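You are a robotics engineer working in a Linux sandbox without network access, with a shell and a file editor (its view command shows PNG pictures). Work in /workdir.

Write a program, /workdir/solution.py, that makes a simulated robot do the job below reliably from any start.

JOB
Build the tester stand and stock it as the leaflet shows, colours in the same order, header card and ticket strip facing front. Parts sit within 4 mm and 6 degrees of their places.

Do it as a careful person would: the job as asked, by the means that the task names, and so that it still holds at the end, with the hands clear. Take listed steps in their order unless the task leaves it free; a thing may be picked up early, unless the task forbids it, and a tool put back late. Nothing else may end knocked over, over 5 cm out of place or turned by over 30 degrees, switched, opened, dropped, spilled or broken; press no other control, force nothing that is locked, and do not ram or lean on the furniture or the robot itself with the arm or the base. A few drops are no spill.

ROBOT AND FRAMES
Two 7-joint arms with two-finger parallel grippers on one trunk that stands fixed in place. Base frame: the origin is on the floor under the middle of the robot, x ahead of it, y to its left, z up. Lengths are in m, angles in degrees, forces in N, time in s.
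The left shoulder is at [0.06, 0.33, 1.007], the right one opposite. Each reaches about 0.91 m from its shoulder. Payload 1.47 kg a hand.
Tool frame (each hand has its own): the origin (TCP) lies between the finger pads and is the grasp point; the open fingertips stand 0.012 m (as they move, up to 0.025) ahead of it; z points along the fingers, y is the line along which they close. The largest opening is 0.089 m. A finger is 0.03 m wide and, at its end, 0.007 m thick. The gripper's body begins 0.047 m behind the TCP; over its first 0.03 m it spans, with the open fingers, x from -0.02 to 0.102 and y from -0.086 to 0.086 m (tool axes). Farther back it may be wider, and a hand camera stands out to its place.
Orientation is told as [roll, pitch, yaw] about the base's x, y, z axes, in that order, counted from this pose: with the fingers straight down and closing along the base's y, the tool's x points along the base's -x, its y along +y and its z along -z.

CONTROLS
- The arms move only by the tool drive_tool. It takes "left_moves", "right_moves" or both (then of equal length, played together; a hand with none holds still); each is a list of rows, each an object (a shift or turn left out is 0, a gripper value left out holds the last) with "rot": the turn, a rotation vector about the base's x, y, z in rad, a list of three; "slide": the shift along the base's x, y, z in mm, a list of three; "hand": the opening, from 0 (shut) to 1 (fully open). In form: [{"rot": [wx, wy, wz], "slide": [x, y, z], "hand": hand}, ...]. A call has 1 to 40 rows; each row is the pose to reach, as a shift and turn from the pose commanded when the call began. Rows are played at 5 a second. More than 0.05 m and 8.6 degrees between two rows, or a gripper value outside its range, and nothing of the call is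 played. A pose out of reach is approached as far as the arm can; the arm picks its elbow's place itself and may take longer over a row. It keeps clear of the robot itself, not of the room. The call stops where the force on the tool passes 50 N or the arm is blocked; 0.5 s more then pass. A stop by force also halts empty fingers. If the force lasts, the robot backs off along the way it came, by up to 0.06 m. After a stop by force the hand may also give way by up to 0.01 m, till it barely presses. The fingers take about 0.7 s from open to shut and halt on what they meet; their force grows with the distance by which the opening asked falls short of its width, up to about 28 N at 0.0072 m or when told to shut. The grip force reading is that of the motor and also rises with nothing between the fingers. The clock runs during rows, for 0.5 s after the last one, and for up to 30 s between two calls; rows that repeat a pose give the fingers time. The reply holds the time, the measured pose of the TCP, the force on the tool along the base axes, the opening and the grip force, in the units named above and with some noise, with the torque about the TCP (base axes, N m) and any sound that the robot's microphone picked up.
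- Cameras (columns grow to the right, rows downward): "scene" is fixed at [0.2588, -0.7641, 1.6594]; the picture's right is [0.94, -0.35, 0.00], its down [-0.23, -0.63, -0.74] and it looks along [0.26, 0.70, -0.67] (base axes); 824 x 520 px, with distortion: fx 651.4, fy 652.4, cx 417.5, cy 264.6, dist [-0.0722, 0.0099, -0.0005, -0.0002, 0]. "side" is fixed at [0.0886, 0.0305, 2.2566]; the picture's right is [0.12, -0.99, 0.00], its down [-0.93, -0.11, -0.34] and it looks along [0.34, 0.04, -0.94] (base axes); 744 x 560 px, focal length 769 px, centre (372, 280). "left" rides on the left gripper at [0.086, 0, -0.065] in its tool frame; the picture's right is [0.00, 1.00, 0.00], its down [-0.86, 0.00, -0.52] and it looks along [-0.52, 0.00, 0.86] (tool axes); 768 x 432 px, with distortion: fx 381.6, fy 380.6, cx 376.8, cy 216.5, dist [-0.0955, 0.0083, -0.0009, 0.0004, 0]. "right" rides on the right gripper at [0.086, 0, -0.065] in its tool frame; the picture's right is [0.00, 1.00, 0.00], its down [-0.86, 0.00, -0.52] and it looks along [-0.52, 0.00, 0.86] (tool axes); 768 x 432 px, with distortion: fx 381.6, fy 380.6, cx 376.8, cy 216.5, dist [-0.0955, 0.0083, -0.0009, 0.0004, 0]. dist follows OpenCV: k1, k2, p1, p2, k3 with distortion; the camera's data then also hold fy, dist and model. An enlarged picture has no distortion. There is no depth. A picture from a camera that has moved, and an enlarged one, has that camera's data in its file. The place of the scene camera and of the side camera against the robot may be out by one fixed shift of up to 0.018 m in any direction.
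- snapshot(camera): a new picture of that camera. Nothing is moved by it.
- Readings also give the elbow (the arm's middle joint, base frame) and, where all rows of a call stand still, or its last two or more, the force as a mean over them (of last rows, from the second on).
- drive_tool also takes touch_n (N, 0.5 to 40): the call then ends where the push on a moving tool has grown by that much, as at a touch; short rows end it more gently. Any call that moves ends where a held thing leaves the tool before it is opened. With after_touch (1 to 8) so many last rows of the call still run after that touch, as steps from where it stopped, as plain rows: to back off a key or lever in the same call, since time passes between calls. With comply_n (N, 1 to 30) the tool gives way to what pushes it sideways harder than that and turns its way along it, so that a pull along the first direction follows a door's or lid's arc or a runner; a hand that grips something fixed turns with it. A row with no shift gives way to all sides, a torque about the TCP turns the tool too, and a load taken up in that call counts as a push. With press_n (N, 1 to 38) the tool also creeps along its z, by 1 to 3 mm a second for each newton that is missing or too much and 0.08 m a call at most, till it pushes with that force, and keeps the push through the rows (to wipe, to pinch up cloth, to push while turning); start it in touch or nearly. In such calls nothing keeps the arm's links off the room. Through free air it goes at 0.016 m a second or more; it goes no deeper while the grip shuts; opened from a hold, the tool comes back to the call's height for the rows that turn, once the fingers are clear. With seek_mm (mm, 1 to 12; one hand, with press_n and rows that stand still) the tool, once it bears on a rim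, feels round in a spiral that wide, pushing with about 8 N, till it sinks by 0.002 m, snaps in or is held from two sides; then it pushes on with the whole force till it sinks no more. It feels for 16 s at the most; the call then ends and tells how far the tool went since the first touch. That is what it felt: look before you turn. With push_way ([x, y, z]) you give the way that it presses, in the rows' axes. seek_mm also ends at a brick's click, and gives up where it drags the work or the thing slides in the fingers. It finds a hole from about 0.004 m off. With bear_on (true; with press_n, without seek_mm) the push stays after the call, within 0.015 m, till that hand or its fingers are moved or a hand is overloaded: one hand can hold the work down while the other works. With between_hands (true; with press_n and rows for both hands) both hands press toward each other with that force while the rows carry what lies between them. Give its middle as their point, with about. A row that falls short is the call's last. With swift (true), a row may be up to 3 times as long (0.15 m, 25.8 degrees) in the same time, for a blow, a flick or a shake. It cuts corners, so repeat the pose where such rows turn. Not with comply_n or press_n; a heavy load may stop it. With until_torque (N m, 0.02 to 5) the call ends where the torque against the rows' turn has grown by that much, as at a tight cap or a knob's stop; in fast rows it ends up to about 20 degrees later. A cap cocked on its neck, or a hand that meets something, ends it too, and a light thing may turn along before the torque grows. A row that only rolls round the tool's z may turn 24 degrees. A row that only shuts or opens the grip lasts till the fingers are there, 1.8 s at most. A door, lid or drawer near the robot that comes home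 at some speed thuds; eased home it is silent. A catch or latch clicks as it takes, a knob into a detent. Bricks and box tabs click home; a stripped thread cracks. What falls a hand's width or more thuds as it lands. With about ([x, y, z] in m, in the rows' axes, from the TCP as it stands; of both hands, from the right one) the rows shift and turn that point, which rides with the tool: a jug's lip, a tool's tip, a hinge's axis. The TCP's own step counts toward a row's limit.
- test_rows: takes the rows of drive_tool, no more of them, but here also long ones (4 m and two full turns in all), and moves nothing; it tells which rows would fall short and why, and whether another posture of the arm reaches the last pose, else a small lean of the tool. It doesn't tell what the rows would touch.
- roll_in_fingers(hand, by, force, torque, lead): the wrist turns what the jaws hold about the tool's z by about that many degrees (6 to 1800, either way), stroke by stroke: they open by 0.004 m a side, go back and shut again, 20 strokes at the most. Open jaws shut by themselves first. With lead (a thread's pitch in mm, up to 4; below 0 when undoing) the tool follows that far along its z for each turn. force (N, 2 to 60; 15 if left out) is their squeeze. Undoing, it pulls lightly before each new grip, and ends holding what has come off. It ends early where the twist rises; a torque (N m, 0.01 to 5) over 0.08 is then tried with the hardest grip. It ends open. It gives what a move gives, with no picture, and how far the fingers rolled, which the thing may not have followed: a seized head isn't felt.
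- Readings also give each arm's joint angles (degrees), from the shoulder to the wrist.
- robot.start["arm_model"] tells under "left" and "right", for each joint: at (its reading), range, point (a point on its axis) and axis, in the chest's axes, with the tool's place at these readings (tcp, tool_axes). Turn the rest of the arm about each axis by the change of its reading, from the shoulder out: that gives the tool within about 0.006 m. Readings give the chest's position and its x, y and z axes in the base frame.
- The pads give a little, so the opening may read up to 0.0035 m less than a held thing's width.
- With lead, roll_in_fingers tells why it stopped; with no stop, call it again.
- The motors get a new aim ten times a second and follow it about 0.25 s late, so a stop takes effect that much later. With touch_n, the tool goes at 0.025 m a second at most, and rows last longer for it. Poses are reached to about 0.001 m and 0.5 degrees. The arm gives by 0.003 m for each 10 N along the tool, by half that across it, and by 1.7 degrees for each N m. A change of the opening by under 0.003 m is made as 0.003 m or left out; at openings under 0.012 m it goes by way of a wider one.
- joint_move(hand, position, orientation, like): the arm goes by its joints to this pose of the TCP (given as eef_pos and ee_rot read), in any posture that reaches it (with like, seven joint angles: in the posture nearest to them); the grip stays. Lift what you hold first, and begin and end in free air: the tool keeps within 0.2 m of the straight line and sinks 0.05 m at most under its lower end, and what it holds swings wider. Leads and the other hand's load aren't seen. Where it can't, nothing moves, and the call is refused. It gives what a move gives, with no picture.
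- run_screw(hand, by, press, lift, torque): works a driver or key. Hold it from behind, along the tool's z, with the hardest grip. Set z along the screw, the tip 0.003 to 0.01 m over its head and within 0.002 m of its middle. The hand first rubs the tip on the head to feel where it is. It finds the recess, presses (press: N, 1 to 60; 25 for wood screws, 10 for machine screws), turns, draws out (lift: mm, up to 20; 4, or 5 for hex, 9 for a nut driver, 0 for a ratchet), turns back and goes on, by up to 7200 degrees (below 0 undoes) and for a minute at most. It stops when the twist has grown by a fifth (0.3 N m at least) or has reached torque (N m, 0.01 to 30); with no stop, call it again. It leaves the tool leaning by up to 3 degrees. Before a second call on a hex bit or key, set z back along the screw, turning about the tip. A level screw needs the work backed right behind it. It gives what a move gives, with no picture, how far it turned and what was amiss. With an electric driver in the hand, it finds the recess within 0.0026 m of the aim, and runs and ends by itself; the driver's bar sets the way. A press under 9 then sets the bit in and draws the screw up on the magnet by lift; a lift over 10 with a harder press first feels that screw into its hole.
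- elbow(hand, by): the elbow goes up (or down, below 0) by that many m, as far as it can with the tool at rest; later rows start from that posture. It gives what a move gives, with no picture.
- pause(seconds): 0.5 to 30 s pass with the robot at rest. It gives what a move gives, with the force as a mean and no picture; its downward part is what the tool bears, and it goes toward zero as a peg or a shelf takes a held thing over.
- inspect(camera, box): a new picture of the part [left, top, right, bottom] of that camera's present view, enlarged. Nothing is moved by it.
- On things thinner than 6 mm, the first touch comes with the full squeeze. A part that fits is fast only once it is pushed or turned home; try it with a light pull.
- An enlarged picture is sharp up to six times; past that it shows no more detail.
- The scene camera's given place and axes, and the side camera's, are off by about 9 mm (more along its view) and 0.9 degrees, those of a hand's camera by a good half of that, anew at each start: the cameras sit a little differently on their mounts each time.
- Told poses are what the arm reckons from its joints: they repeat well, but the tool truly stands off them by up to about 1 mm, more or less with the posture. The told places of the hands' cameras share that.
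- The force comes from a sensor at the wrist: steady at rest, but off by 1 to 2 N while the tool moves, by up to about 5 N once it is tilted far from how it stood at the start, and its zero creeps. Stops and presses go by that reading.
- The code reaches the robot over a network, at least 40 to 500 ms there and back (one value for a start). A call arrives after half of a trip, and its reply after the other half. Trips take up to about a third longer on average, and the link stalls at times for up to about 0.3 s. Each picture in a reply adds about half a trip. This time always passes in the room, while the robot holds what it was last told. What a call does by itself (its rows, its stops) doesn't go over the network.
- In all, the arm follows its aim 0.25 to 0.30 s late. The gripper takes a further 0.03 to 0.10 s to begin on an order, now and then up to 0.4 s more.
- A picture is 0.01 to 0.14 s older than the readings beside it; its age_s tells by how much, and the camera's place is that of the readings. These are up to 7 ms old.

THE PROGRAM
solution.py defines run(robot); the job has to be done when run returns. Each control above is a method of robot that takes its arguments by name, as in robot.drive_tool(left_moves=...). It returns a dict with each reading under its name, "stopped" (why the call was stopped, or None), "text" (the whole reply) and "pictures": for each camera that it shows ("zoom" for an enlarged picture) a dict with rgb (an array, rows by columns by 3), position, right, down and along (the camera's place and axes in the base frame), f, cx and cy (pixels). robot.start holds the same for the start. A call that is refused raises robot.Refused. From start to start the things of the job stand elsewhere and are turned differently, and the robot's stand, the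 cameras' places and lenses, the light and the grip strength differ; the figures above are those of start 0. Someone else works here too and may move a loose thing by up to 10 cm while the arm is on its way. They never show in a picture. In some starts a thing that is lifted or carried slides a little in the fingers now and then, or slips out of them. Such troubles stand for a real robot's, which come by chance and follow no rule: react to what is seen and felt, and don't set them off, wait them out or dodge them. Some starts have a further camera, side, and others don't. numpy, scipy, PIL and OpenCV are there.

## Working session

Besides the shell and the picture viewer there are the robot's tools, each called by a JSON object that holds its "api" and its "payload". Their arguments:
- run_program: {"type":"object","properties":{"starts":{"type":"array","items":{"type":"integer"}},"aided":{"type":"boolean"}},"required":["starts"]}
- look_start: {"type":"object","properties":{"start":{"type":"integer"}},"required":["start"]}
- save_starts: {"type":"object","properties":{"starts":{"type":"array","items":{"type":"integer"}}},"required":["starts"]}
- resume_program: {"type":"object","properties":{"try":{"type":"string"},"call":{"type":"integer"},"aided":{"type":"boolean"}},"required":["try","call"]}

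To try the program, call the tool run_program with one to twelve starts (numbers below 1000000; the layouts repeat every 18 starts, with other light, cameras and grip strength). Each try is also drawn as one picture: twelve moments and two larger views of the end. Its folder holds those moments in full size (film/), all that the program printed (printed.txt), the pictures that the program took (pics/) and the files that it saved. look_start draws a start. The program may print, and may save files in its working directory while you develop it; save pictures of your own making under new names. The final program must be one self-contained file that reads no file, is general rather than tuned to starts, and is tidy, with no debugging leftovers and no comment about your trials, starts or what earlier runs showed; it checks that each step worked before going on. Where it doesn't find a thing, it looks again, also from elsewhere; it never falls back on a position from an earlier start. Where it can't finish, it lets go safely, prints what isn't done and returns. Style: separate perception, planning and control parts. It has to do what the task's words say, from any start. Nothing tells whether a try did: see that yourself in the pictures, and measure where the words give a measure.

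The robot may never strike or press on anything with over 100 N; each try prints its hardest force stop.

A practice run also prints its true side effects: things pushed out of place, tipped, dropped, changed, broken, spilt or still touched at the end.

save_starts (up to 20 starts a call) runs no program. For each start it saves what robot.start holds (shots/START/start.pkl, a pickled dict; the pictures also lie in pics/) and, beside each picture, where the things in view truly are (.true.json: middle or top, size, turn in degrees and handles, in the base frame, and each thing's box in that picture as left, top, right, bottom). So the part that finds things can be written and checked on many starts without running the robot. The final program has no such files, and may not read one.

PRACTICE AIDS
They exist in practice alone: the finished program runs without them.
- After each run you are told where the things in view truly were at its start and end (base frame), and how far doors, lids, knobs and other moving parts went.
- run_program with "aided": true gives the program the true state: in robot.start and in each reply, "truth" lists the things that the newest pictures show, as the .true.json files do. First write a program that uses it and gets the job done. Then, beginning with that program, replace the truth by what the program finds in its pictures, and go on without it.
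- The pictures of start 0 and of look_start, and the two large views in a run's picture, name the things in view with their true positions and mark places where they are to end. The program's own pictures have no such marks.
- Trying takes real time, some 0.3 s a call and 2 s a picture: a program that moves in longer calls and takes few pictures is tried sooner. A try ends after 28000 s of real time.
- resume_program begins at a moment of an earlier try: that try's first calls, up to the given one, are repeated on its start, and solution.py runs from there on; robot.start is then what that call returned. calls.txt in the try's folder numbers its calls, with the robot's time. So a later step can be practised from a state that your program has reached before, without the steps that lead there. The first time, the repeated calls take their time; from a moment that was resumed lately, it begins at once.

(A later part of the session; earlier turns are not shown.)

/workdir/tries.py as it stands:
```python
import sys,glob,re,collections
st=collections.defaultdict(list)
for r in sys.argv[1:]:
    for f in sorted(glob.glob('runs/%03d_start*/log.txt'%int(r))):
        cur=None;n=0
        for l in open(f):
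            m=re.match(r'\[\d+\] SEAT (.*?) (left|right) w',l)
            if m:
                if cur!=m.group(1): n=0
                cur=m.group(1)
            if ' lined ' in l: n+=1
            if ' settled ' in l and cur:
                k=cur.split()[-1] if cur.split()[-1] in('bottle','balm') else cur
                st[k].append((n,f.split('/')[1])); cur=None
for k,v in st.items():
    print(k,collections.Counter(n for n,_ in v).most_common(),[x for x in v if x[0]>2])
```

{"api": "run_program", "payload": {"starts": [383796,179749,467552,769665,58756,87251,633948,112831,433178]}}

```text
start 383796: the program ran to its end; ended at 917 s after 481 calls; force stops 0; side effects: none; picture: runs/037_start383796/film.png
truly, at the start (base frame, m): stand plinth middle [0.645, 0.16, 0.749], turned 31.0 degrees; stand side middle [0.744, 0.507, 0.8], turned -91.0 degrees; stand side middle [0.742, 0.375, 0.8], turned -91.0 degrees; riser block middle [0.551, 0.443, 0.76], turned -91.0 degrees; small-hole shelf middle [0.617, 0.442, 0.763], turned -91.0 degrees; large-hole shelf middle [0.689, 0.442, 0.763], turned -91.0 degrees; header card middle [0.781, 0.441, 0.784], turned -91.0 degrees; ticket strip middle [0.576, -0.125, 0.76], turned -90.0 degrees; red tester bottle middle [0.579, -0.289, 0.783], turned -32.0 degrees; red lip balm middle [0.634, -0.077, 0.78], turned -90.0 degrees; yellow tester bottle middle [0.696, -0.029, 0.789], turned -90.0 degrees; yellow lip balm middle [0.604, -0.242, 0.778], turned 13.0 degrees; green tester bottle middle [0.696, -0.221, 0.789], turned -90.0 degrees; green lip balm middle [0.634, -0.029, 0.78], turned -90.0 degrees; blue tester bottle middle [0.696, -0.077, 0.789], turned -90.0 degrees; blue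 lip balm middle [0.682, -0.283, 0.774], turned 51.0 degrees
truly, at the end (base frame, m): stand plinth middle [0.399, 0.089, 0.749], turned -89.0 degrees; stand side middle [0.404, 0.191, 0.802], turned 0.0 degrees; stand side middle [0.407, -0.013, 0.802], turned 0.0 degrees; riser block middle [0.422, 0.09, 0.768], turned -89.0 degrees; small-hole shelf middle [0.373, 0.089, 0.787], turned -89.0 degrees; large-hole shelf middle [0.421, 0.088, 0.821], turned -89.0 degrees; header card middle [0.454, 0.089, 0.866], turned -89.0 degrees; ticket strip middle [0.339, 0.089, 0.764], turned -90.0 degrees; red tester bottle middle [0.42, 0.16, 0.828], turned 17.0 degrees; red lip balm middle [0.373, 0.161, 0.792], turned -56.0 degrees; yellow tester bottle middle [0.421, 0.123, 0.828], turned -71.0 degrees; yellow lip balm middle [0.373, 0.125, 0.792], turned 56.0 degrees; green tester bottle middle [0.421, 0.088, 0.828], turned -53.0 degrees; green lip balm middle [0.373, 0.089, 0.792], turned -34.0 degrees; blue tester bottle middle [0.421, 0.052, 0.828], turned -67.0 degrees; blue lip balm middle [0.374, 0.053, 0.792], turned 101.0 degrees
The stand is built and stocked.

start 179749: the program ran to its end; ended at 960 s after 526 calls; force stops 0; side effects: none; picture: runs/037_start179749/film.png
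truly, at the start (base frame, m): stand plinth middle [0.61, 0.063, 0.749], turned -76.0 degrees; stand side middle [0.732, 0.418, 0.8], turned -90.0 degrees; stand side middle [0.732, 0.286, 0.8], turned -90.0 degrees; riser block middle [0.54, 0.352, 0.76], turned -90.0 degrees; small-hole shelf middle [0.606, 0.352, 0.763], turned -90.0 degrees; large-hole shelf middle [0.678, 0.352, 0.763], turned -90.0 degrees; header card middle [0.769, 0.352, 0.784], turned -90.0 degrees; ticket strip middle [0.57, -0.219, 0.76], turned -89.0 degrees; red tester bottle middle [0.573, -0.306, 0.787], turned -89.0 degrees; red lip balm middle [0.627, -0.17, 0.78], turned -89.0 degrees; yellow tester bottle middle [0.689, -0.121, 0.789], turned -89.0 degrees; yellow lip balm middle [0.562, -0.383, 0.774], turned 73.0 degrees; green tester bottle middle [0.691, -0.313, 0.789], turned -89.0 degrees; green lip balm middle [0.627, -0.122, 0.78], turned -89.0 degrees; blue tester bottle middle [0.689, -0.169, 0.789], turned -89.0 degrees; blue lip balm middle [0.577, -0.115, 0.778], turned -22.0 degrees
truly, at the end (base frame, m): stand plinth middle [0.4, 0.049, 0.749], turned -89.0 degrees; stand side middle [0.408, -0.053, 0.802], turned 1.0 degrees; stand side middle [0.405, 0.151, 0.802], turned 1.0 degrees; riser block middle [0.423, 0.05, 0.768], turned -89.0 degrees; small-hole shelf middle [0.375, 0.049, 0.787], turned -89.0 degrees; large-hole shelf middle [0.423, 0.049, 0.821], turned -89.0 degrees; header card middle [0.456, 0.049, 0.866], turned -89.0 degrees; ticket strip middle [0.341, 0.049, 0.764], turned -89.0 degrees; red tester bottle middle [0.421, 0.122, 0.828], turned -40.0 degrees; red lip balm middle [0.373, 0.121, 0.792], turned -55.0 degrees; yellow tester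 bottle middle [0.422, 0.085, 0.828], turned -62.0 degrees; yellow lip balm middle [0.374, 0.085, 0.792], turned 140.0 degrees; green tester bottle middle [0.422, 0.049, 0.828], turned -51.0 degrees; green lip balm middle [0.375, 0.049, 0.792], turned -33.0 degrees; blue tester bottle middle [0.423, 0.013, 0.828], turned -57.0 degrees; blue lip balm middle [0.375, 0.013, 0.792], turned 10.0 degrees
Trouble: the plinth is not where it was.
The stand is built and stocked.

start 467552: the program ran to its end; ended at 979 s after 514 calls; force stops 0; side effects: none; picture: runs/037_start467552/film.png
truly, at the start (base frame, m): stand plinth middle [0.623, -0.019, 0.749], turned 9.0 degrees; stand side middle [0.773, 0.312, 0.8], turned -89.0 degrees; stand side middle [0.775, 0.18, 0.8], turned -89.0 degrees; riser block middle [0.582, 0.242, 0.76], turned -89.0 degrees; small-hole shelf middle [0.648, 0.244, 0.763], turned -89.0 degrees; large-hole shelf middle [0.72, 0.245, 0.763], turned -89.0 degrees; header card middle [0.811, 0.247, 0.784], turned -89.0 degrees; ticket strip middle [0.626, -0.325, 0.76], turned -90.0 degrees; red tester bottle middle [0.746, -0.373, 0.789], turned -90.0 degrees; red lip balm middle [0.684, -0.277, 0.78], turned -90.0 degrees; yellow tester bottle middle [0.746, -0.229, 0.789], turned -90.0 degrees; yellow lip balm middle [0.65, -0.484, 0.774], turned -78.0 degrees; green tester bottle middle [0.703, -0.477, 0.783], turned -111.0 degrees; green lip balm middle [0.609, -0.424, 0.778], turned -3.0 degrees; blue tester bottle middle [0.746, -0.277, 0.789], turned -90.0 degrees; blue lip balm middle [0.651, -0.392, 0.778], turned -5.0 degrees
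truly, at the end (base frame, m): stand plinth middle [0.43, -0.042, 0.749], turned -90.0 degrees; stand side middle [0.437, 0.059, 0.802], turned 0.0 degrees; stand side middle [0.437, -0.144, 0.802], turned 0.0 degrees; riser block middle [0.453, -0.042, 0.768], turned -90.0 degrees; small-hole shelf middle [0.406, -0.042, 0.787], turned -90.0 degrees; large-hole shelf middle [0.453, -0.042, 0.821], turned -90.0 degrees; header card middle [0.486, -0.042, 0.866], turned -90.0 degrees; ticket strip middle [0.371, -0.042, 0.764], turned -90.0 degrees; red tester bottle middle [0.452, 0.031, 0.828], turned -54.0 degrees; red lip balm middle [0.405, 0.03, 0.792], turned -46.0 degrees; yellow tester bottle middle [0.452, -0.006, 0.828], turned -57.0 degrees; yellow lip balm middle [0.405, -0.007, 0.792], turned -19.0 degrees; green tester bottle middle [0.453, -0.042, 0.828], turned -61.0 degrees; green lip balm middle [0.406, -0.042, 0.792], turned 51.0 degrees; blue tester bottle middle [0.452, -0.078, 0.828], turned -60.0 degrees; blue lip balm middle [0.405, -0.078, 0.792], turned 56.0 degrees
Trouble: the ticket strip slipped out of the fingers.
The stand is built and stocked.

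start 769665: the program ran to its end; ended at 864 s after 538 calls; force stops 0; side effects: show balm green on the floor; picture: runs/037_start769665/film.png
truly, at the start (base frame, m): stand plinth middle [0.569, 0.09, 0.749], turned 175.0 degrees; stand side middle [0.744, 0.414, 0.8], turned -89.0 degrees; stand side middle [0.746, 0.282, 0.8], turned -89.0 degrees; riser block middle [0.439, 0.319, 0.756], turned 74.0 degrees; small-hole shelf middle [0.619, 0.346, 0.763], turned -89.0 degrees; large-hole shelf middle [0.691, 0.347, 0.763], turned -89.0 degrees; header card middle [0.782, 0.348, 0.784], turned -89.0 degrees; ticket strip middle [0.576, -0.225, 0.76], turned -90.0 degrees; red tester bottle middle [0.696, -0.273, 0.789], turned -90.0 degrees; red lip balm middle [0.634, -0.177, 0.78], turned -90.0 degrees; yellow tester bottle middle [0.696, -0.129, 0.789], turned -90.0 degrees; yellow lip balm middle [0.572, -0.319, 0.778], turned 35.0 degrees; green tester bottle middle [0.696, -0.321, 0.789], turned -90.0 degrees; green lip balm middle [0.593, -0.381, 0.774], turned -50.0 degrees; blue tester bottle middle [0.644, -0.373, 0.783], turned 99.0 degrees; blue lip balm middle [0.595, -0.119, 0.778], turned -155.0 degrees
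truly, at the end (base frame, m): stand plinth middle [0.4, 0.041, 0.749], turned -91.0 degrees; stand side middle [0.408, 0.143, 0.802], turned -1.0 degrees; stand side middle [0.404, -0.061, 0.802], turned -1.0 degrees; riser block middle [0.423, 0.04, 0.768], turned 89.0 degrees; small-hole shelf middle [0.374, 0.042, 0.787], turned -91.0 degrees; large-hole shelf middle [0.422, 0.041, 0.821], turned -91.0 degrees; header card middle [0.782, 0.349, 0.784], turned -89.0 degrees; ticket strip middle [0.576, -0.225, 0.76], turned -90.0 degrees; red tester bottle middle [0.424, 0.113, 0.828], turned -47.0 degrees; red lip balm middle [0.634, -0.177, 0.78], turned -90.0 degrees; yellow tester bottle middle [0.422, 0.077, 0.828], turned -61.0 degrees; yellow lip balm middle [0.572, -0.319, 0.778], turned 35.0 degrees; green tester bottle middle [0.422, 0.042, 0.828], turned -52.0 degrees; green lip balm middle [0.574, -0.792, 0.01], turned 63.0 degrees; blue tester bottle middle [0.421, 0.005, 0.828], turned 150.0 degrees; blue lip balm middle [0.374, 0.006, 0.792], turned -125.0 degrees
Trouble: the green balm slipped out of the fingers.
Trouble: the green balm was not found.
Trouble: the green balm was not found.
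Trouble: the green balm was not found.
Trouble: the green balm was not found.
Trouble: the green balm was not found.
Trouble: the green balm was not found.
Trouble: the green balm was not found.
Stopping: 8 attempts in a row have failed.
Not done: green balm, yellow balm, red balm, ticket strip, header card.

start 58756: the program ran to its end; ended at 998 s after 485 calls; force stops 0; side effects: none; picture: runs/037_start58756/film.png
truly, at the start (base frame, m): stand plinth middle [0.616, 0.059, 0.749], turned -2.0 degrees; stand side middle [0.732, 0.418, 0.8], turned -90.0 degrees; stand side middle [0.732, 0.286, 0.8], turned -90.0 degrees; riser block middle [0.415, 0.393, 0.756], turned 114.0 degrees; small-hole shelf middle [0.606, 0.352, 0.763], turned -90.0 degrees; large-hole shelf middle [0.678, 0.352, 0.763], turned -90.0 degrees; header card middle [0.769, 0.352, 0.784], turned -90.0 degrees; ticket strip middle [0.576, -0.225, 0.76], turned -90.0 degrees; red tester bottle middle [0.696, -0.273, 0.789], turned -90.0 degrees; red lip balm middle [0.582, -0.13, 0.778], turned -69.0 degrees; yellow tester bottle middle [0.696, -0.129, 0.789], turned -90.0 degrees; yellow lip balm middle [0.561, -0.341, 0.778], turned -46.0 degrees; green tester bottle middle [0.696, -0.321, 0.789], turned -90.0 degrees; green lip balm middle [0.634, -0.129, 0.78], turned -90.0 degrees; blue tester bottle middle [0.696, -0.177, 0.789], turned -90.0 degrees; blue lip balm middle [0.712, -0.385, 0.774], turned 52.0 degrees
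truly, at the end (base frame, m): stand plinth middle [0.401, 0.051, 0.749], turned -90.0 degrees; stand side middle [0.408, -0.051, 0.802], turned 0.0 degrees; stand side middle [0.406, 0.153, 0.802], turned 0.0 degrees; riser block middle [0.424, 0.051, 0.768], turned 90.0 degrees; small-hole shelf middle [0.376, 0.051, 0.787], turned -89.0 degrees; large-hole shelf middle [0.424, 0.05, 0.821], turned -89.0 degrees; header card middle [0.457, 0.051, 0.866], turned -89.0 degrees; ticket strip middle [0.342, 0.05, 0.764], turned -90.0 degrees; red tester bottle middle [0.423, 0.123, 0.828], turned -42.0 degrees; red lip balm middle [0.374, 0.123, 0.792], turned -34.0 degrees; yellow tester bottle middle [0.424, 0.087, 0.828], turned -63.0 degrees; yellow lip balm middle [0.375, 0.087, 0.792], turned 4.0 degrees; green tester bottle middle [0.424, 0.051, 0.828], turned -60.0 degrees; green lip balm middle [0.376, 0.051, 0.792], turned -61.0 degrees; blue tester bottle middle [0.424, 0.015, 0.828], turned -60.0 degrees; blue lip balm middle [0.376, 0.015, 0.792], turned 102.0 degrees
The stand is built and stocked.

start 87251: the program ran to its end; ended at 883 s after 510 calls; force stops 0; side effects: none; picture: runs/037_start87251/film.png
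truly, at the start (base frame, m): stand plinth middle [0.692, 0.007, 0.749], turned -165.0 degrees; stand side middle [0.784, 0.36, 0.8], turned -87.0 degrees; stand side middle [0.792, 0.229, 0.8], turned -87.0 degrees; riser block middle [0.596, 0.283, 0.76], turned -87.0 degrees; small-hole shelf middle [0.662, 0.287, 0.763], turned -87.0 degrees; large-hole shelf middle [0.734, 0.291, 0.763], turned -87.0 degrees; header card middle [0.825, 0.297, 0.784], turned -87.0 degrees; ticket strip middle [0.626, -0.275, 0.76], turned -90.0 degrees; red tester bottle middle [0.746, -0.323, 0.789], turned -90.0 degrees; red lip balm middle [0.655, -0.19, 0.778], turned -70.0 degrees; yellow tester bottle middle [0.746, -0.179, 0.789], turned -90.0 degrees; yellow lip balm middle [0.621, -0.373, 0.778], turned 114.0 degrees; green tester bottle middle [0.655, -0.436, 0.783], turned 83.0 degrees; green lip balm middle [0.606, -0.164, 0.778], turned -21.0 degrees; blue tester bottle middle [0.746, -0.227, 0.789], turned -90.0 degrees; blue lip balm middle [0.708, -0.433, 0.774], turned -97.0 degrees
truly, at the end (base frame, m): stand plinth middle [0.431, 0.011, 0.749], turned -91.0 degrees; stand side middle [0.436, -0.091, 0.802], turned -1.0 degrees; stand side middle [0.438, 0.113, 0.802], turned -1.0 degrees; riser block middle [0.453, 0.011, 0.768], turned -91.0 degrees; small-hole shelf middle [0.406, 0.011, 0.787], turned -91.0 degrees; large-hole shelf middle [0.454, 0.011, 0.821], turned -91.0 degrees; header card middle [0.486, 0.01, 0.866], turned -90.0 degrees; ticket strip middle [0.371, 0.011, 0.764], turned -91.0 degrees; red tester bottle middle [0.454, 0.082, 0.828], turned -51.0 degrees; red lip balm middle [0.406, 0.083, 0.792], turned -35.0 degrees;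 yellow tester bottle middle [0.454, 0.046, 0.828], turned -56.0 degrees; yellow lip balm middle [0.406, 0.047, 0.792], turned 169.0 degrees; green tester bottle middle [0.453, 0.01, 0.828], turned 136.0 degrees; green lip balm middle [0.406, 0.01, 0.792], turned 11.0 degrees; blue tester bottle middle [0.453, -0.026, 0.828], turned -58.0 degrees; blue lip balm middle [0.405, -0.026, 0.792], turned -57.0 degrees
The stand is built and stocked.

start 633948: the program ran to its end; ended at 1378 s after 702 calls; force stops 0; side effects: none; picture: runs/037_start633948/film.png
truly, at the start (base frame, m): stand plinth middle [0.571, 0.157, 0.749], turned -147.0 degrees; stand side middle [0.732, 0.518, 0.8], turned -90.0 degrees; stand side middle [0.732, 0.386, 0.8], turned -90.0 degrees; riser block middle [0.54, 0.452, 0.76], turned -90.0 degrees; small-hole shelf middle [0.606, 0.452, 0.763], turned -90.0 degrees; large-hole shelf middle [0.678, 0.452, 0.763], turned -90.0 degrees; header card middle [0.769, 0.452, 0.784], turned -90.0 degrees; ticket strip middle [0.576, -0.125, 0.76], turned -90.0 degrees; red tester bottle middle [0.696, -0.173, 0.789], turned -90.0 degrees; red lip balm middle [0.561, -0.238, 0.778], turned 7.0 degrees; yellow tester bottle middle [0.696, -0.029, 0.789], turned -90.0 degrees; yellow lip balm middle [0.634, -0.221, 0.78], turned -90.0 degrees; green tester bottle middle [0.696, -0.125, 0.789], turned -141.0 degrees; green lip balm middle [0.634, -0.029, 0.78], turned -90.0 degrees; blue tester bottle middle [0.696, -0.077, 0.789], turned -90.0 degrees; blue lip balm middle [0.66, -0.284, 0.774], turned 162.0 degrees
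truly, at the end (base frame, m): stand plinth middle [0.401, 0.09, 0.749], turned -91.0 degrees; stand side middle [0.407, 0.187, 0.802], turned -1.0 degrees; stand side middle [0.406, -0.017, 0.802], turned -1.0 degrees; riser block middle [0.423, 0.09, 0.768], turned -91.0 degrees; small-hole shelf middle [0.375, 0.086, 0.787], turned -91.0 degrees; large-hole shelf middle [0.423, 0.083, 0.821], turned -90.0 degrees; header card middle [0.77, 0.452, 0.784], turned -90.0 degrees; ticket strip middle [0.436, -0.394, 0.742], turned -86.0 degrees; red tester bottle middle [0.423, 0.155, 0.828], turned -44.0 degrees; red lip balm middle [0.375, 0.159, 0.792], turned 55.0 degrees; yellow tester bottle middle [0.423, 0.119, 0.828], turned -66.0 degrees; yellow lip balm middle [0.375, 0.123, 0.792], turned -35.0 degrees; green tester bottle middle [0.423, 0.085, 0.828], turned -103.0 degrees; green lip balm middle [0.375, 0.087, 0.792], turned -74.0 degrees; blue tester bottle middle [0.423, 0.048, 0.828], turned -62.0 degrees; blue lip balm middle [0.374, 0.051, 0.792], turned -147.0 degrees
Trouble: the blue bottle slipped out of the fingers.
Trouble: the blue bottle does not sit in its place.
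Trouble: the ticket strip did not go in.
Trouble: the ticket strip did not go in.
Trouble: the ticket strip did not go in.
Trouble: the right arm fell short.
Trouble: the right arm fell short.
Trouble: the right arm fell short.
Trouble: the ticket strip was missed.
Trouble: the ticket strip was missed.
Stopping: 8 attempts in a row have failed.
Not done: ticket strip, header card.

start 112831: the program ran to its end; ended at 831 s after 484 calls; force stops 0; side effects: none; picture: runs/037_start112831/film.png
truly, at the start (base frame, m): stand plinth middle [0.56, 0.068, 0.749], turned -137.0 degrees; stand side middle [0.736, 0.419, 0.8], turned -91.0 degrees; stand side middle [0.733, 0.287, 0.8], turned -91.0 degrees; riser block middle [0.543, 0.358, 0.76], turned -91.0 degrees; small-hole shelf middle [0.609, 0.356, 0.763], turned -91.0 degrees; large-hole shelf middle [0.681, 0.355, 0.763], turned -91.0 degrees; header card middle [0.772, 0.353, 0.784], turned -91.0 degrees; ticket strip middle [0.576, -0.225, 0.76], turned -90.0 degrees; red tester bottle middle [0.688, -0.391, 0.783], turned 53.0 degrees; red lip balm middle [0.566, -0.12, 0.778], turned -47.0 degrees; yellow tester bottle middle [0.696, -0.129, 0.789], turned -90.0 degrees; yellow lip balm middle [0.618, -0.389, 0.774], turned 123.0 degrees; green tester bottle middle [0.696, -0.321, 0.789], turned -90.0 degrees; green lip balm middle [0.698, -0.269, 0.78], turned 98.0 degrees; blue tester bottle middle [0.696, -0.177, 0.789], turned -90.0 degrees; blue lip balm middle [0.605, -0.246, 0.778], turned -140.0 degrees
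truly, at the end (base frame, m): stand plinth middle [0.4, 0.06, 0.749], turned -90.0 degrees; stand side middle [0.406, -0.041, 0.802], turned 0.0 degrees; stand side middle [0.408, 0.162, 0.802], turned 0.0 degrees; riser block middle [0.423, 0.06, 0.768], turned -90.0 degrees; small-hole shelf middle [0.376, 0.061, 0.787], turned -90.0 degrees; large-hole shelf middle [0.424, 0.06, 0.821], turned -90.0 degrees; header card middle [0.456, 0.06, 0.866], turned -91.0 degrees; ticket strip middle [0.341, 0.061, 0.764], turned -90.0 degrees; red tester bottle middle [0.423, 0.133, 0.828], turned 115.0 degrees; red lip balm middle [0.375, 0.133, 0.792], turned -11.0 degrees; yellow tester bottle middle [0.424, 0.096, 0.828], turned -51.0 degrees; yellow lip balm middle [0.375, 0.097, 0.792], turned -178.0 degrees; green tester bottle middle [0.423, 0.06, 0.828], turned -41.0 degrees; green lip balm middle [0.375, 0.062, 0.792], turned 147.0 degrees; blue tester bottle middle [0.423, 0.025, 0.828], turned -65.0 degrees; blue lip balm middle [0.375, 0.025, 0.792], turned -102.0 degrees
The stand is built and stocked.

start 433178: the program ran to its end; ended at 878 s after 490 calls; force stops 0; side effects: none; picture: runs/037_start433178/film.png
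truly, at the start (base frame, m): stand plinth middle [0.557, 0.072, 0.749], turned 147.0 degrees; stand side middle [0.732, 0.418, 0.8], turned -90.0 degrees; stand side middle [0.732, 0.286, 0.8], turned -90.0 degrees; riser block middle [0.54, 0.352, 0.76], turned -90.0 degrees; small-hole shelf middle [0.606, 0.352, 0.763], turned -90.0 degrees; large-hole shelf middle [0.678, 0.352, 0.763], turned -90.0 degrees; header card middle [0.769, 0.352, 0.784], turned -90.0 degrees; ticket strip middle [0.575, -0.21, 0.76], turned -92.0 degrees; red tester bottle middle [0.692, -0.263, 0.789], turned -92.0 degrees; red lip balm middle [0.625, -0.383, 0.774], turned 52.0 degrees; yellow tester bottle middle [0.699, -0.119, 0.789], turned -92.0 degrees; yellow lip balm middle [0.563, -0.377, 0.774], turned -1.0 degrees; green tester bottle middle [0.69, -0.311, 0.789], turned -92.0 degrees; green lip balm middle [0.586, -0.125, 0.778], turned 157.0 degrees; blue tester bottle middle [0.697, -0.167, 0.789], turned -92.0 degrees; blue lip balm middle [0.63, -0.261, 0.78], turned -77.0 degrees
truly, at the end (base frame, m): stand plinth middle [0.401, 0.054, 0.749], turned -90.0 degrees; stand side middle [0.407, 0.156, 0.802], turned 0.0 degrees; stand side middle [0.407, -0.048, 0.802], turned 0.0 degrees; riser block middle [0.423, 0.053, 0.768], turned -90.0 degrees; small-hole shelf middle [0.376, 0.054, 0.787], turned -90.0 degrees; large-hole shelf middle [0.423, 0.054, 0.821], turned -90.0 degrees; header card middle [0.456, 0.054, 0.866], turned -90.0 degrees; ticket strip middle [0.341, 0.053, 0.764], turned -90.0 degrees; red tester bottle middle [0.422, 0.127, 0.828], turned -40.0 degrees; red lip balm middle [0.375, 0.126, 0.792], turned 112.0 degrees; yellow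 tester bottle middle [0.422, 0.089, 0.828], turned -61.0 degrees; yellow lip balm middle [0.375, 0.09, 0.792], turned 59.0 degrees; green tester bottle middle [0.422, 0.054, 0.828], turned -47.0 degrees; green lip balm middle [0.375, 0.054, 0.792], turned -169.0 degrees; blue tester bottle middle [0.422, 0.018, 0.828], turned -68.0 degrees; blue lip balm middle [0.375, 0.018, 0.792], turned -40.0 degrees
The stand is built and stocked.
```

```bash
cd /workdir && ls && ls runs 2>/dev/null | tail -5; cat sumry.sh fl.sh build.sh
```

```text
__pycache__
build.sh
chk.py
cols.pkl
dev.py
devhook.py
e1.py
e2.py
e3.py
e4.py
e5.py
e6.py
ed.py
exp.py
exp2.py
final_v1.py
fl.sh
lib.py
meas.py
mk.sh
montage.py
mount13L.pkl
mount13R.pkl
o1.txt
o2.txt
pics
rect.py
runs
shots
slides.py
solution.py
src
src_v1
src_v2
src_v3
src_v4
src_v5
src_v6
src_v7
start0
sumry.sh
t1.py
t10.py
t11.py
t12.py
t13.py
t14.py
t15.py
t16.py
t17.py
t18.py
t19.py
t2.py
t20.py
t21.py
t22.py
t23.py
t24.py
t25.py
t26.py
t27.py
t28.py
t29.py
t3.py
t30.py
t31.py
t32.py
t33.py
t34.py
t35.py
t36.py
t37.py
t38.py
t39.py
t4.py
t40.py
t41.py
t42.py
t43.py
t44.py
t45.py
t46.py
t47.pkl
t47.py
t48.py
t49.py
t5.py
t50.py
t51.py
t52.pkl
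t52.py
t53.py
t54.py
t55.py
t56.py
t57.py
t58.py
t59.py
t6.py
t7.py
t8.py
t9.py
tail.sh
track.py
tries.py
view
037_start467552
037_start58756
037_start633948
037_start769665
037_start87251
#!/bin/bash
for f in runs/$(printf %03d $1)_start*/log.txt; do echo "$(echo $f | cut -d/ -f2) strip: $(grep '  LEAN\|RIGHT_UP' $f | sed -E 's/.*RIGHT_UP/|/; s/.*LEAN ([^ ]*) (@[0-9-]+) .*(t[0-9]+)$/\1\2:\3/' | tr '\n' ' ') $(grep -o "faults \[.*" $f | tr '\n' ' ') $(grep -o 'END.*\|CRASH' $f)"; done
python3 tries.py $1
#!/bin/bash
# fl.sh run start from-pattern [n]
sed -n "/$3/,\$p" runs/$(printf %03d $1)_start$2/log.txt | grep -v '^  File\|^    \|^ *~\|^ *\^\|Traceback\|lined\|  gauge \|  stand True\|  revise\|RECOVER' | head -${4:-40} | cut -c1-${5:-200}
#!/bin/bash
# build.sh            -> final solution.py ; build.sh exp.py -> development build with that file appended
cd /workdir
if [ -z "$1" ]; then cat src/*.py > solution.py; elif [ "$1" = dev ]; then cat src/*.py devhook.py > solution.py; else cat src/*.py devhook.py "$@" > solution.py; fi
python3 -c "import ast;ast.parse(open('solution.py').read())" && wc -l solution.py
```

```bash
cd /workdir && ls runs/037_start769665 runs/037_start769665/film; cat runs/037_start769665/printed.txt; wc -l runs/037_start769665/calls.txt; cut -c1-220 runs/037_start769665/calls.txt | head -5
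```

```text
runs/037_start769665:
calls.txt
film
film.png
pics
printed.txt
solution.py

runs/037_start769665/film:
00_0s.png
01_28s.png
02_76s.png
03_129s.png
04_162s.png
05_203s.png
06_285s.png
07_355s.png
08_439s.png
09_545s.png
10_754s.png
11_864s.png
Trouble: the green balm slipped out of the fingers.
Trouble: the green balm was not found.
Trouble: the green balm was not found.
Trouble: the green balm was not found.
Trouble: the green balm was not found.
Trouble: the green balm was not found.
Trouble: the green balm was not found.
Trouble: the green balm was not found.
Stopping: 8 attempts in a row have failed.
Not done: green balm, yellow balm, red balm, ticket strip, header card.
538 runs/037_start769665/calls.txt
1 5.9 s drive_tool
2 7.2 s drive_tool
3 7.3 s snapshot
4 13.3 s drive_tool
5 14.6 s drive_tool
```

```bash
cd /workdir && cat src/60_job.py
```

```text
# ======================================================================================
# The job
# ======================================================================================

ATTEMPTS = 8
TRAY_REACH = 690.0


class Job:
    def __init__(self, robot):
        self.rig, self.scene = Rig(robot), Scene()
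        self.mover = Mover(self.rig, self.scene)
        self.lookout = Lookout(self.rig, self.scene, self.mover)
        self.tray_home = None

    # ---- the plinth and the tray ----

    def plan_drag(self, site, arms):
        plan = choose_drag(self.scene, site, arms)
        if plan is None:
            raise Trouble("there is no way to slide the plinth")
        return plan

    def reach_plinth(self, site):
        """Bring a hand to just over the plinth; returns the plan for sliding it to the site."""
        plinth = self.scene.plinth
        arm, hold, width, _ = self.plan_drag(site, self.rig.arms)
        self.mover.park(self.rig.other(arm))
        self.mover.travel(arm, within_reach(arm.shoulder, shift(z=70) @ plinth.pose @ hold), width + 14)
        self.expect(arm, plinth)
        arm, hold, width, poses = self.plan_drag(site, [arm])
        self.mover.travel(arm, shift(z=25) @ plinth.pose @ hold, width + 14)
        return arm, hold, width, poses

    def feel_level(self):
        """Touch the floor of the plinth's recess. That gives the table's height, on which the cameras' calibration rests."""
        plinth = self.scene.plinth
        arm, hold, _, _ = self.reach_plinth(choose_site(self.scene))
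        aimed_at, above = plinth.pose, arm.aim
        touched = arm.feel_to(shift(z=-20) @ plinth.pose @ hold, force=3, step=1.0)
        level = arm.pose[2, 3] - fingertip_reach(arm.opening) - 12
        arm.move(above, within_reach(arm.shoulder, shift(z=45) @ above))
        self.expect(arm, plinth)
        if not touched or distance(aimed_at, plinth.pose) > 5:
            raise Trouble("the plinth was not felt")
        self.lookout.calibrate_at(level)

    def bring_plinth(self):
        """Slide the plinth to where both hands can work on it, its front toward the robot."""
        scene, plinth = self.scene, self.scene.plinth
        site, level = choose_site(scene), scene.table
        if distance(plinth.pose, site) < 15 and angle_between(plinth.pose, site) < 4:
            return
        arm, hold, width, poses = self.reach_plinth(site)
        if arm.feel_to(plinth.pose @ hold, step=3) and distance(arm.pose, plinth.pose @ hold) > 3:
            raise Trouble("the hand met something at the plinth")
        self.expect(arm, plinth, hard_to_see=True)
        arm.take(plinth, hold, width)
        try:
            stopped = arm.play([pose @ inverse(arm.in_hand) for pose in poses + poses[-1:]])
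        finally:
            plinth.pose = flat(*plinth.pose[:2, 3], level, yaw_of(plinth.pose))
            arm.let_go(14)
        arm.move(shift(z=60) @ arm.aim)
        if stopped or refit_stand(scene, [arm.look()], (8, 4, 2, 1))["plinth"] < 0.6:
            raise Trouble("the plinth did not come along")

    def draw_tray(self):
        """Bring the parts tray nearer if its last row is out of reach."""
        self.tray_home = self.scene.fixtures["parts tray"].pose if self.tray_home is None else self.tray_home
        excess = np.linalg.norm((carry(self.tray_home, (0, 163, 0)) - self.rig.left.shoulder)[:2]) - TRAY_REACH
        if excess > 0:
            self.slide_tray(shift(-max(excess, 20)) @ self.tray_home)

    def return_tray(self):
        self.slide_tray(self.tray_home)

    def slide_tray(self, goal):
        """Pinch the parts tray's front rim and slide the tray."""
        scene, arm = self.scene, self.rig.left
        tray = scene.fixtures["parts tray"]
        if distance(tray.pose, goal) < 5:
            return
        cargo = {part: inverse(tray.pose) @ part.pose for part in scene.loose()
                 if np.abs(carry(inverse(tray.pose), part.middle())[:2] - (0, 43)).max() < 137}
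        hold = tool_pose((0, PARTS_TRAY_FRONT, 7 + fingertip_reach(3)), 0)
        self.mover.make_room(arm, tray.pose[:3, 3])
        self.mover.travel(arm, shift(z=40) @ tray.pose @ hold, 24)
        if arm.feel_to(tray.pose @ hold):
            raise Trouble("the tray's rim was missed")
        arm.grip(13)
        arm.take(tray, hold, 3)
        try:
            start, way = arm.aim, goal[:3, 3] - tray.pose[:3, 3]
            shares = (1 - np.cos(np.linspace(0, np.pi, 8 + int(np.linalg.norm(way) / 4)))) / 2
            arm.play([shift(*share * way) @ start for share in shares])
        finally:
            arm.let_go(20)
            tray.pose = flat(*tray.pose[:2, 3], scene.table, yaw_of(tray.pose))
            for part, in_tray in cargo.items():
                part.pose = tray.pose @ in_tray
        arm.move(shift(z=40) @ arm.aim)
        if distance(tray.pose, goal) > 8:
            raise Trouble("the tray did not come along")

    # ---- the parts ----

    def expect(self, arm, body, hard_to_see=False):
        if not confirm(self.scene, body, [arm.look()], GLIMPSED if hard_to_see or not stands_up(body) else STILL_THERE):
            raise Trouble(f"the {body.name} is not where it was")

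    def post_watcher(self, arm, part, in_hand):
        """Put the free hand where it sees the part go in."""
        watcher, place = self.rig.other(arm), shift(z=part.entry + 4) @ self.scene.release_of(part)
        post = choose_post(self.scene, watcher, part, place, place @ inverse(in_hand))
        if post is not watcher.aim:
            self.mover.travel(watcher, post, FULL_OPENING)

    def clasp(self, arm, part, grip):
        arm.take(part, grip.hold, grip.width)
        part.pose = arm.pose @ squared_up(arm.in_hand, grip.hold, PAD_MIDDLE)
        arm.note_hold(part)

    def straddle(self, part, grasp):
        """Lower the open fingers round a part."""
        arm, grip = grasp.arm, grasp.grip
        above = part.top() + 35 - carry(part.pose @ grasp.approach, fingertip_reach(grip.width) * Z)[2]
        self.mover.make_room(arm, part.middle())
        self.mover.travel(arm, within_reach(arm.shoulder, raised(part.pose @ grasp.approach, above)), grasp.opening)
        if arm.sign * (part.middle() - self.scene.plinth.middle())[1] > 100 and lean_of(grip.hold) < MOST_LEAN:
            self.post_watcher(arm, part, inverse(grip.hold))
        self.expect(arm, part)
        tool = part.pose @ grasp.approach
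        self.mover.travel(arm, within_reach(arm.shoulder, raised(tool, above - 18)))
        met = arm.feel_to(raised(tool, min(above - 18, STRAIGHT_IN)), raised(tool, 12))
        if met or (arm.feel_to(tool, step=3) and distance(arm.pose, tool) > grip.slack + 1):
            raise Trouble(f"the hand met something at the {part.name}")
        self.expect(arm, part)

    def pick(self, part):
        """Take a part from wherever it stands or lies; returns the arm that holds it."""
        if part.printed:
            self.lookout.read_print(part)
        grasp = choose_grasp(self.scene, part, self.rig.arms)
        if grasp is None:
            raise Trouble(f"no hand can get at the {part.name}")
        arm, part.pose = grasp.arm, grasp.pose
        part.tried += (grasp,)
        self.straddle(part, grasp)
        self.clasp(arm, part, grasp.grip)
        part.stood = part.pose if stands_up(part) else part.stood
        arm.move(raised(arm.aim, LIFT), step=6)
        return arm

    def hand_over(self, giver):
        """Pass a part to the other hand, which takes it at right angles to the first; returns that arm."""
        part, taker = giver.held, self.rig.other(giver)
        meeting = choose_meeting(self.scene, giver, taker)
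        if meeting is None:
            self.set_down(giver)
            raise Trouble(f"the {part.name} had to be put down for a better grip")
        giver.in_hand, pose, grip = meeting
        opening = min(grip.width + 20, FULL_OPENING)
        self.mover.park(taker, pose[1, 3])
        self.mover.travel(giver, pose @ inverse(giver.in_hand))
        self.mover.travel(taker, part.pose @ grip.hold @ STAND_OFF, opening)
        self.lookout.gauge_in_air(giver, part)
        taker.move(part.pose @ grip.hold @ STAND_OFF)
        try:
            if taker.feel_to(part.pose @ grip.hold):
                raise Trouble(f"the hand met something at the {part.name}")
            self.clasp(taker, part, grip)
            giver.let_go(14)
        finally:
            free = giver if taker.held else taker
            free.grip(max(opening, free.opening))
            free.move(free.aim @ STAND_OFF, step=10)
        return taker

    def regrip(self, arm):
        """Pass a part that had fallen from hand to hand till one holds it by its top; returns that arm."""
        while lean_of(inverse(arm.in_hand)) > MOST_LEAN:
            arm = self.hand_over(arm)
        return arm

    def tool_for(self, arm, height, nudge=(0, 0)):
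        """The tool's pose that holds its part this high over where it is to be let go."""
        return shift(z=height) @ self.scene.release_of(arm.held) @ shift(*nudge) @ inverse(arm.in_hand)

    def line_up(self, arm, part, nudge):
        """Bring the part just over its guides, coming in anew while the joints stop too far off."""
        for attempt in range(5):
            goal = self.tool_for(arm, part.entry + 1.2, nudge)
            arm.move(*[shift(z=2) @ goal @ turn(Z, (-1) ** attempt)] * (attempt > 0), goal, step=3)
            if np.abs(misfit(part, self.scene.release_of(part) @ shift(*nudge))[:, :2]).max() < 0.45 + 0.05 * attempt:
                return

    def insert(self, arm, part):
        """Carry the part over the stand and lower it into its guides."""
        scene, ready = self.scene, part.entry + 3
        above = max(body.top() for body in scene.stand()) - scene.release_of(part)[2, 3]
        if self.rig.other(arm).sign * (self.rig.other(arm).aim - scene.release_of(part))[1, 3] < 170:
            self.mover.make_room(arm, scene.release_of(part)[:3, 3])
        self.mover.travel(arm, self.tool_for(arm, above + 25))
        self.post_watcher(arm, part, arm.in_hand)
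        self.lookout.gauge(arm, part, thorough=True)
        arm.move(self.tool_for(arm, above + 10))
        blocked = arm.feel_to(self.tool_for(arm, ready))
        for attempt in range(6):
            if blocked:
                arm.move(shift(z=max(3, ready - misfit(part, scene.release_of(part))[:, 2].min())) @ arm.aim, step=4)
            self.lookout.gauge(arm, part, thorough=blocked and attempt % 2 == 0)
            if blocked and arm.feel_to(self.tool_for(arm, ready)):
                continue
            nudge = nudge_after(part.misses)
            self.line_up(arm, part, nudge)
            arm.feel_to(self.tool_for(arm, 0.2, nudge), step=1.5)
            blocked = np.abs(misfit(part, scene.release_of(part))).max() > np.clip(part.entry / 3, 2.5, 4)
            if not blocked:
                return
            part.misses += 1
        raise Trouble(f"the {part.name} did not go in")

    def right_up(self, part):
        """See whether a plate leans in its slot, and draw it upright by its top edge under a light push."""
        scene, arm = self.scene, min(self.rig.arms, key=lambda arm: distance(arm.aim, part.pose))
        self.mover.make_room(arm, part.middle())
        for _ in range(ATTEMPTS):
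            self.mover.travel(arm, raised(on_top_edge(scene, part, arm, -11), 25), 0)
            lean = lean_in_slot(scene, part, arm.look())
            if lean is None or abs(lean) > 1.5 * FULL_LEAN:
                raise Trouble(f"the {part.name} is not seen in its slot")
            if abs(lean) < 0.4 * FULL_LEAN:
                part.pose = scene.place_of(part)
                return
            start, way = on_top_edge(scene, part, arm, lean), -np.sign(lean) * FULL_LEAN * scene.place_of(part)[:3, 1]
            arm.move(raised(start, 20))
            if arm.feel_to(raised(start, 8)) or not arm.feel_to(raised(start, -5), force=3, step=1.0):
                raise Trouble(f"the top of the {part.name} was not felt")
            arm.play([shift(*share * way) @ arm.aim for share in np.clip(np.linspace(-0.3, 1.2, 16), 0, 1)], press_n=3)
            arm.move(raised(arm.aim, 20), step=6)
        raise Trouble(f"the {part.name} does not stay upright")

    def seat(self, arm, part):
        self.insert(arm, part)
        arm.let_go(release_spare(self.scene, arm))
        part.pose = self.scene.place_of(part)
        arm.move(raised(arm.aim, part.top() + 20 - carry(arm.aim, fingertip_reach(arm.opening) * Z)[2]), step=8)
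        self.lookout.check_seat(arm, part)

    def install(self, part):
        """Get a part into its place, from whatever state it is in."""
        scene, arm = self.scene, self.rig.holder()
        if part.pose is None:
            raise Trouble(f"the {part.name} was not found")
        if arm is not None or not scene.is_home(part):
            self.seat(self.regrip(arm or self.pick(part)), part)
        if not scene.is_home(part):
            raise Trouble(f"the {part.name} does not sit in its place")
        if part.tips:
            self.right_up(part)
        scene.built.append(part)

    def set_down(self, arm):
        """Put what the hand holds on a free spot of the table."""
        tool = choose_spot(self.scene, arm)
        if tool is None:
            raise Trouble(f"there is no room to put down the {arm.held.name}")
        self.mover.make_room(arm, tool[:3, 3])
        self.mover.travel(arm, shift(z=35) @ tool)
        arm.feel_to(shift(z=-6) @ tool, force=3, step=2)
        arm.let_go(14)
        self.mover.withdraw(arm)

    # ---- the whole ----

    def persist(self, step, subject=None):
        """Do a step; after trouble, get clear, look again at what it deals with and try anew."""
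        for attempt in range(ATTEMPTS):
            try:
                if attempt:
                    self.recover(subject, attempt)
                return step()
            except (Trouble, ValueError) as trouble:
                print(f"Trouble: {trouble}.")
        raise Trouble(f"{ATTEMPTS} attempts in a row have failed")

    def recover(self, subject, attempt):
        if self.scene.plinth.pose is None:
            return
        for arm in self.rig.arms:
            if arm.held is not None and arm.held not in self.scene.parts:
                arm.let_go(14)
        self.mover.get_clear()
        holder = self.rig.holder()
        if subject is not None and holder is None:
            self.lookout.find_again(subject)
        elif subject is not None:
            self.lookout.find_again(self.scene.plinth)
            if attempt % 2 == 0 and holder.held_width > 8:
                self.set_down(holder)

    def mend(self):
        """Look the finished stand over, look closer at whatever seems amiss or may have tipped, and put that right."""
        scene = self.scene
        faults = self.persist(self.lookout.faults, scene.plinth)
        for part in [part for part in scene.parts if part in faults or part.tips]:
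            scene.built.remove(part)
            if part in faults:
                self.persist(lambda: self.lookout.find_again(part))
            self.persist(lambda: self.install(part), part)

    def build(self):
        self.persist(self.lookout.survey)
        self.persist(self.feel_level, self.scene.plinth)
        self.persist(self.bring_plinth, self.scene.plinth)
        for part in self.scene.parts:
            self.persist(lambda: self.install(part), part)
            if part.name == "riser":
                self.persist(self.draw_tray)
        self.mend()

    def wind_up(self):
        """Leave nothing in the hands, the tray where it stood and the hands clear."""
        steps = [lambda: self.set_down(self.rig.holder())] * (self.rig.holder() is not None)
        steps += [self.return_tray] * (self.tray_home is not None)
        steps += [self.mover.get_clear] * (self.scene.plinth.pose is not None)
        for step in steps:
            try:
                self.persist(step)
            except Trouble as trouble:
                print(f"Not tidied up: {trouble}.")

    def undone(self):
        if not self.scene.parts:
            return ["the whole stand"]
        return [part.name for part in self.scene.parts if part not in self.scene.built]


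def run(robot):
    job = Job(robot)
    try:
        job.build()
    except Trouble as trouble:
        print(f"Stopping: {trouble}.")
    finally:
        job.wind_up()
    print("Not done: " + ", ".join(job.undone()) + "." if job.undone() else "The stand is built and stocked.")
```

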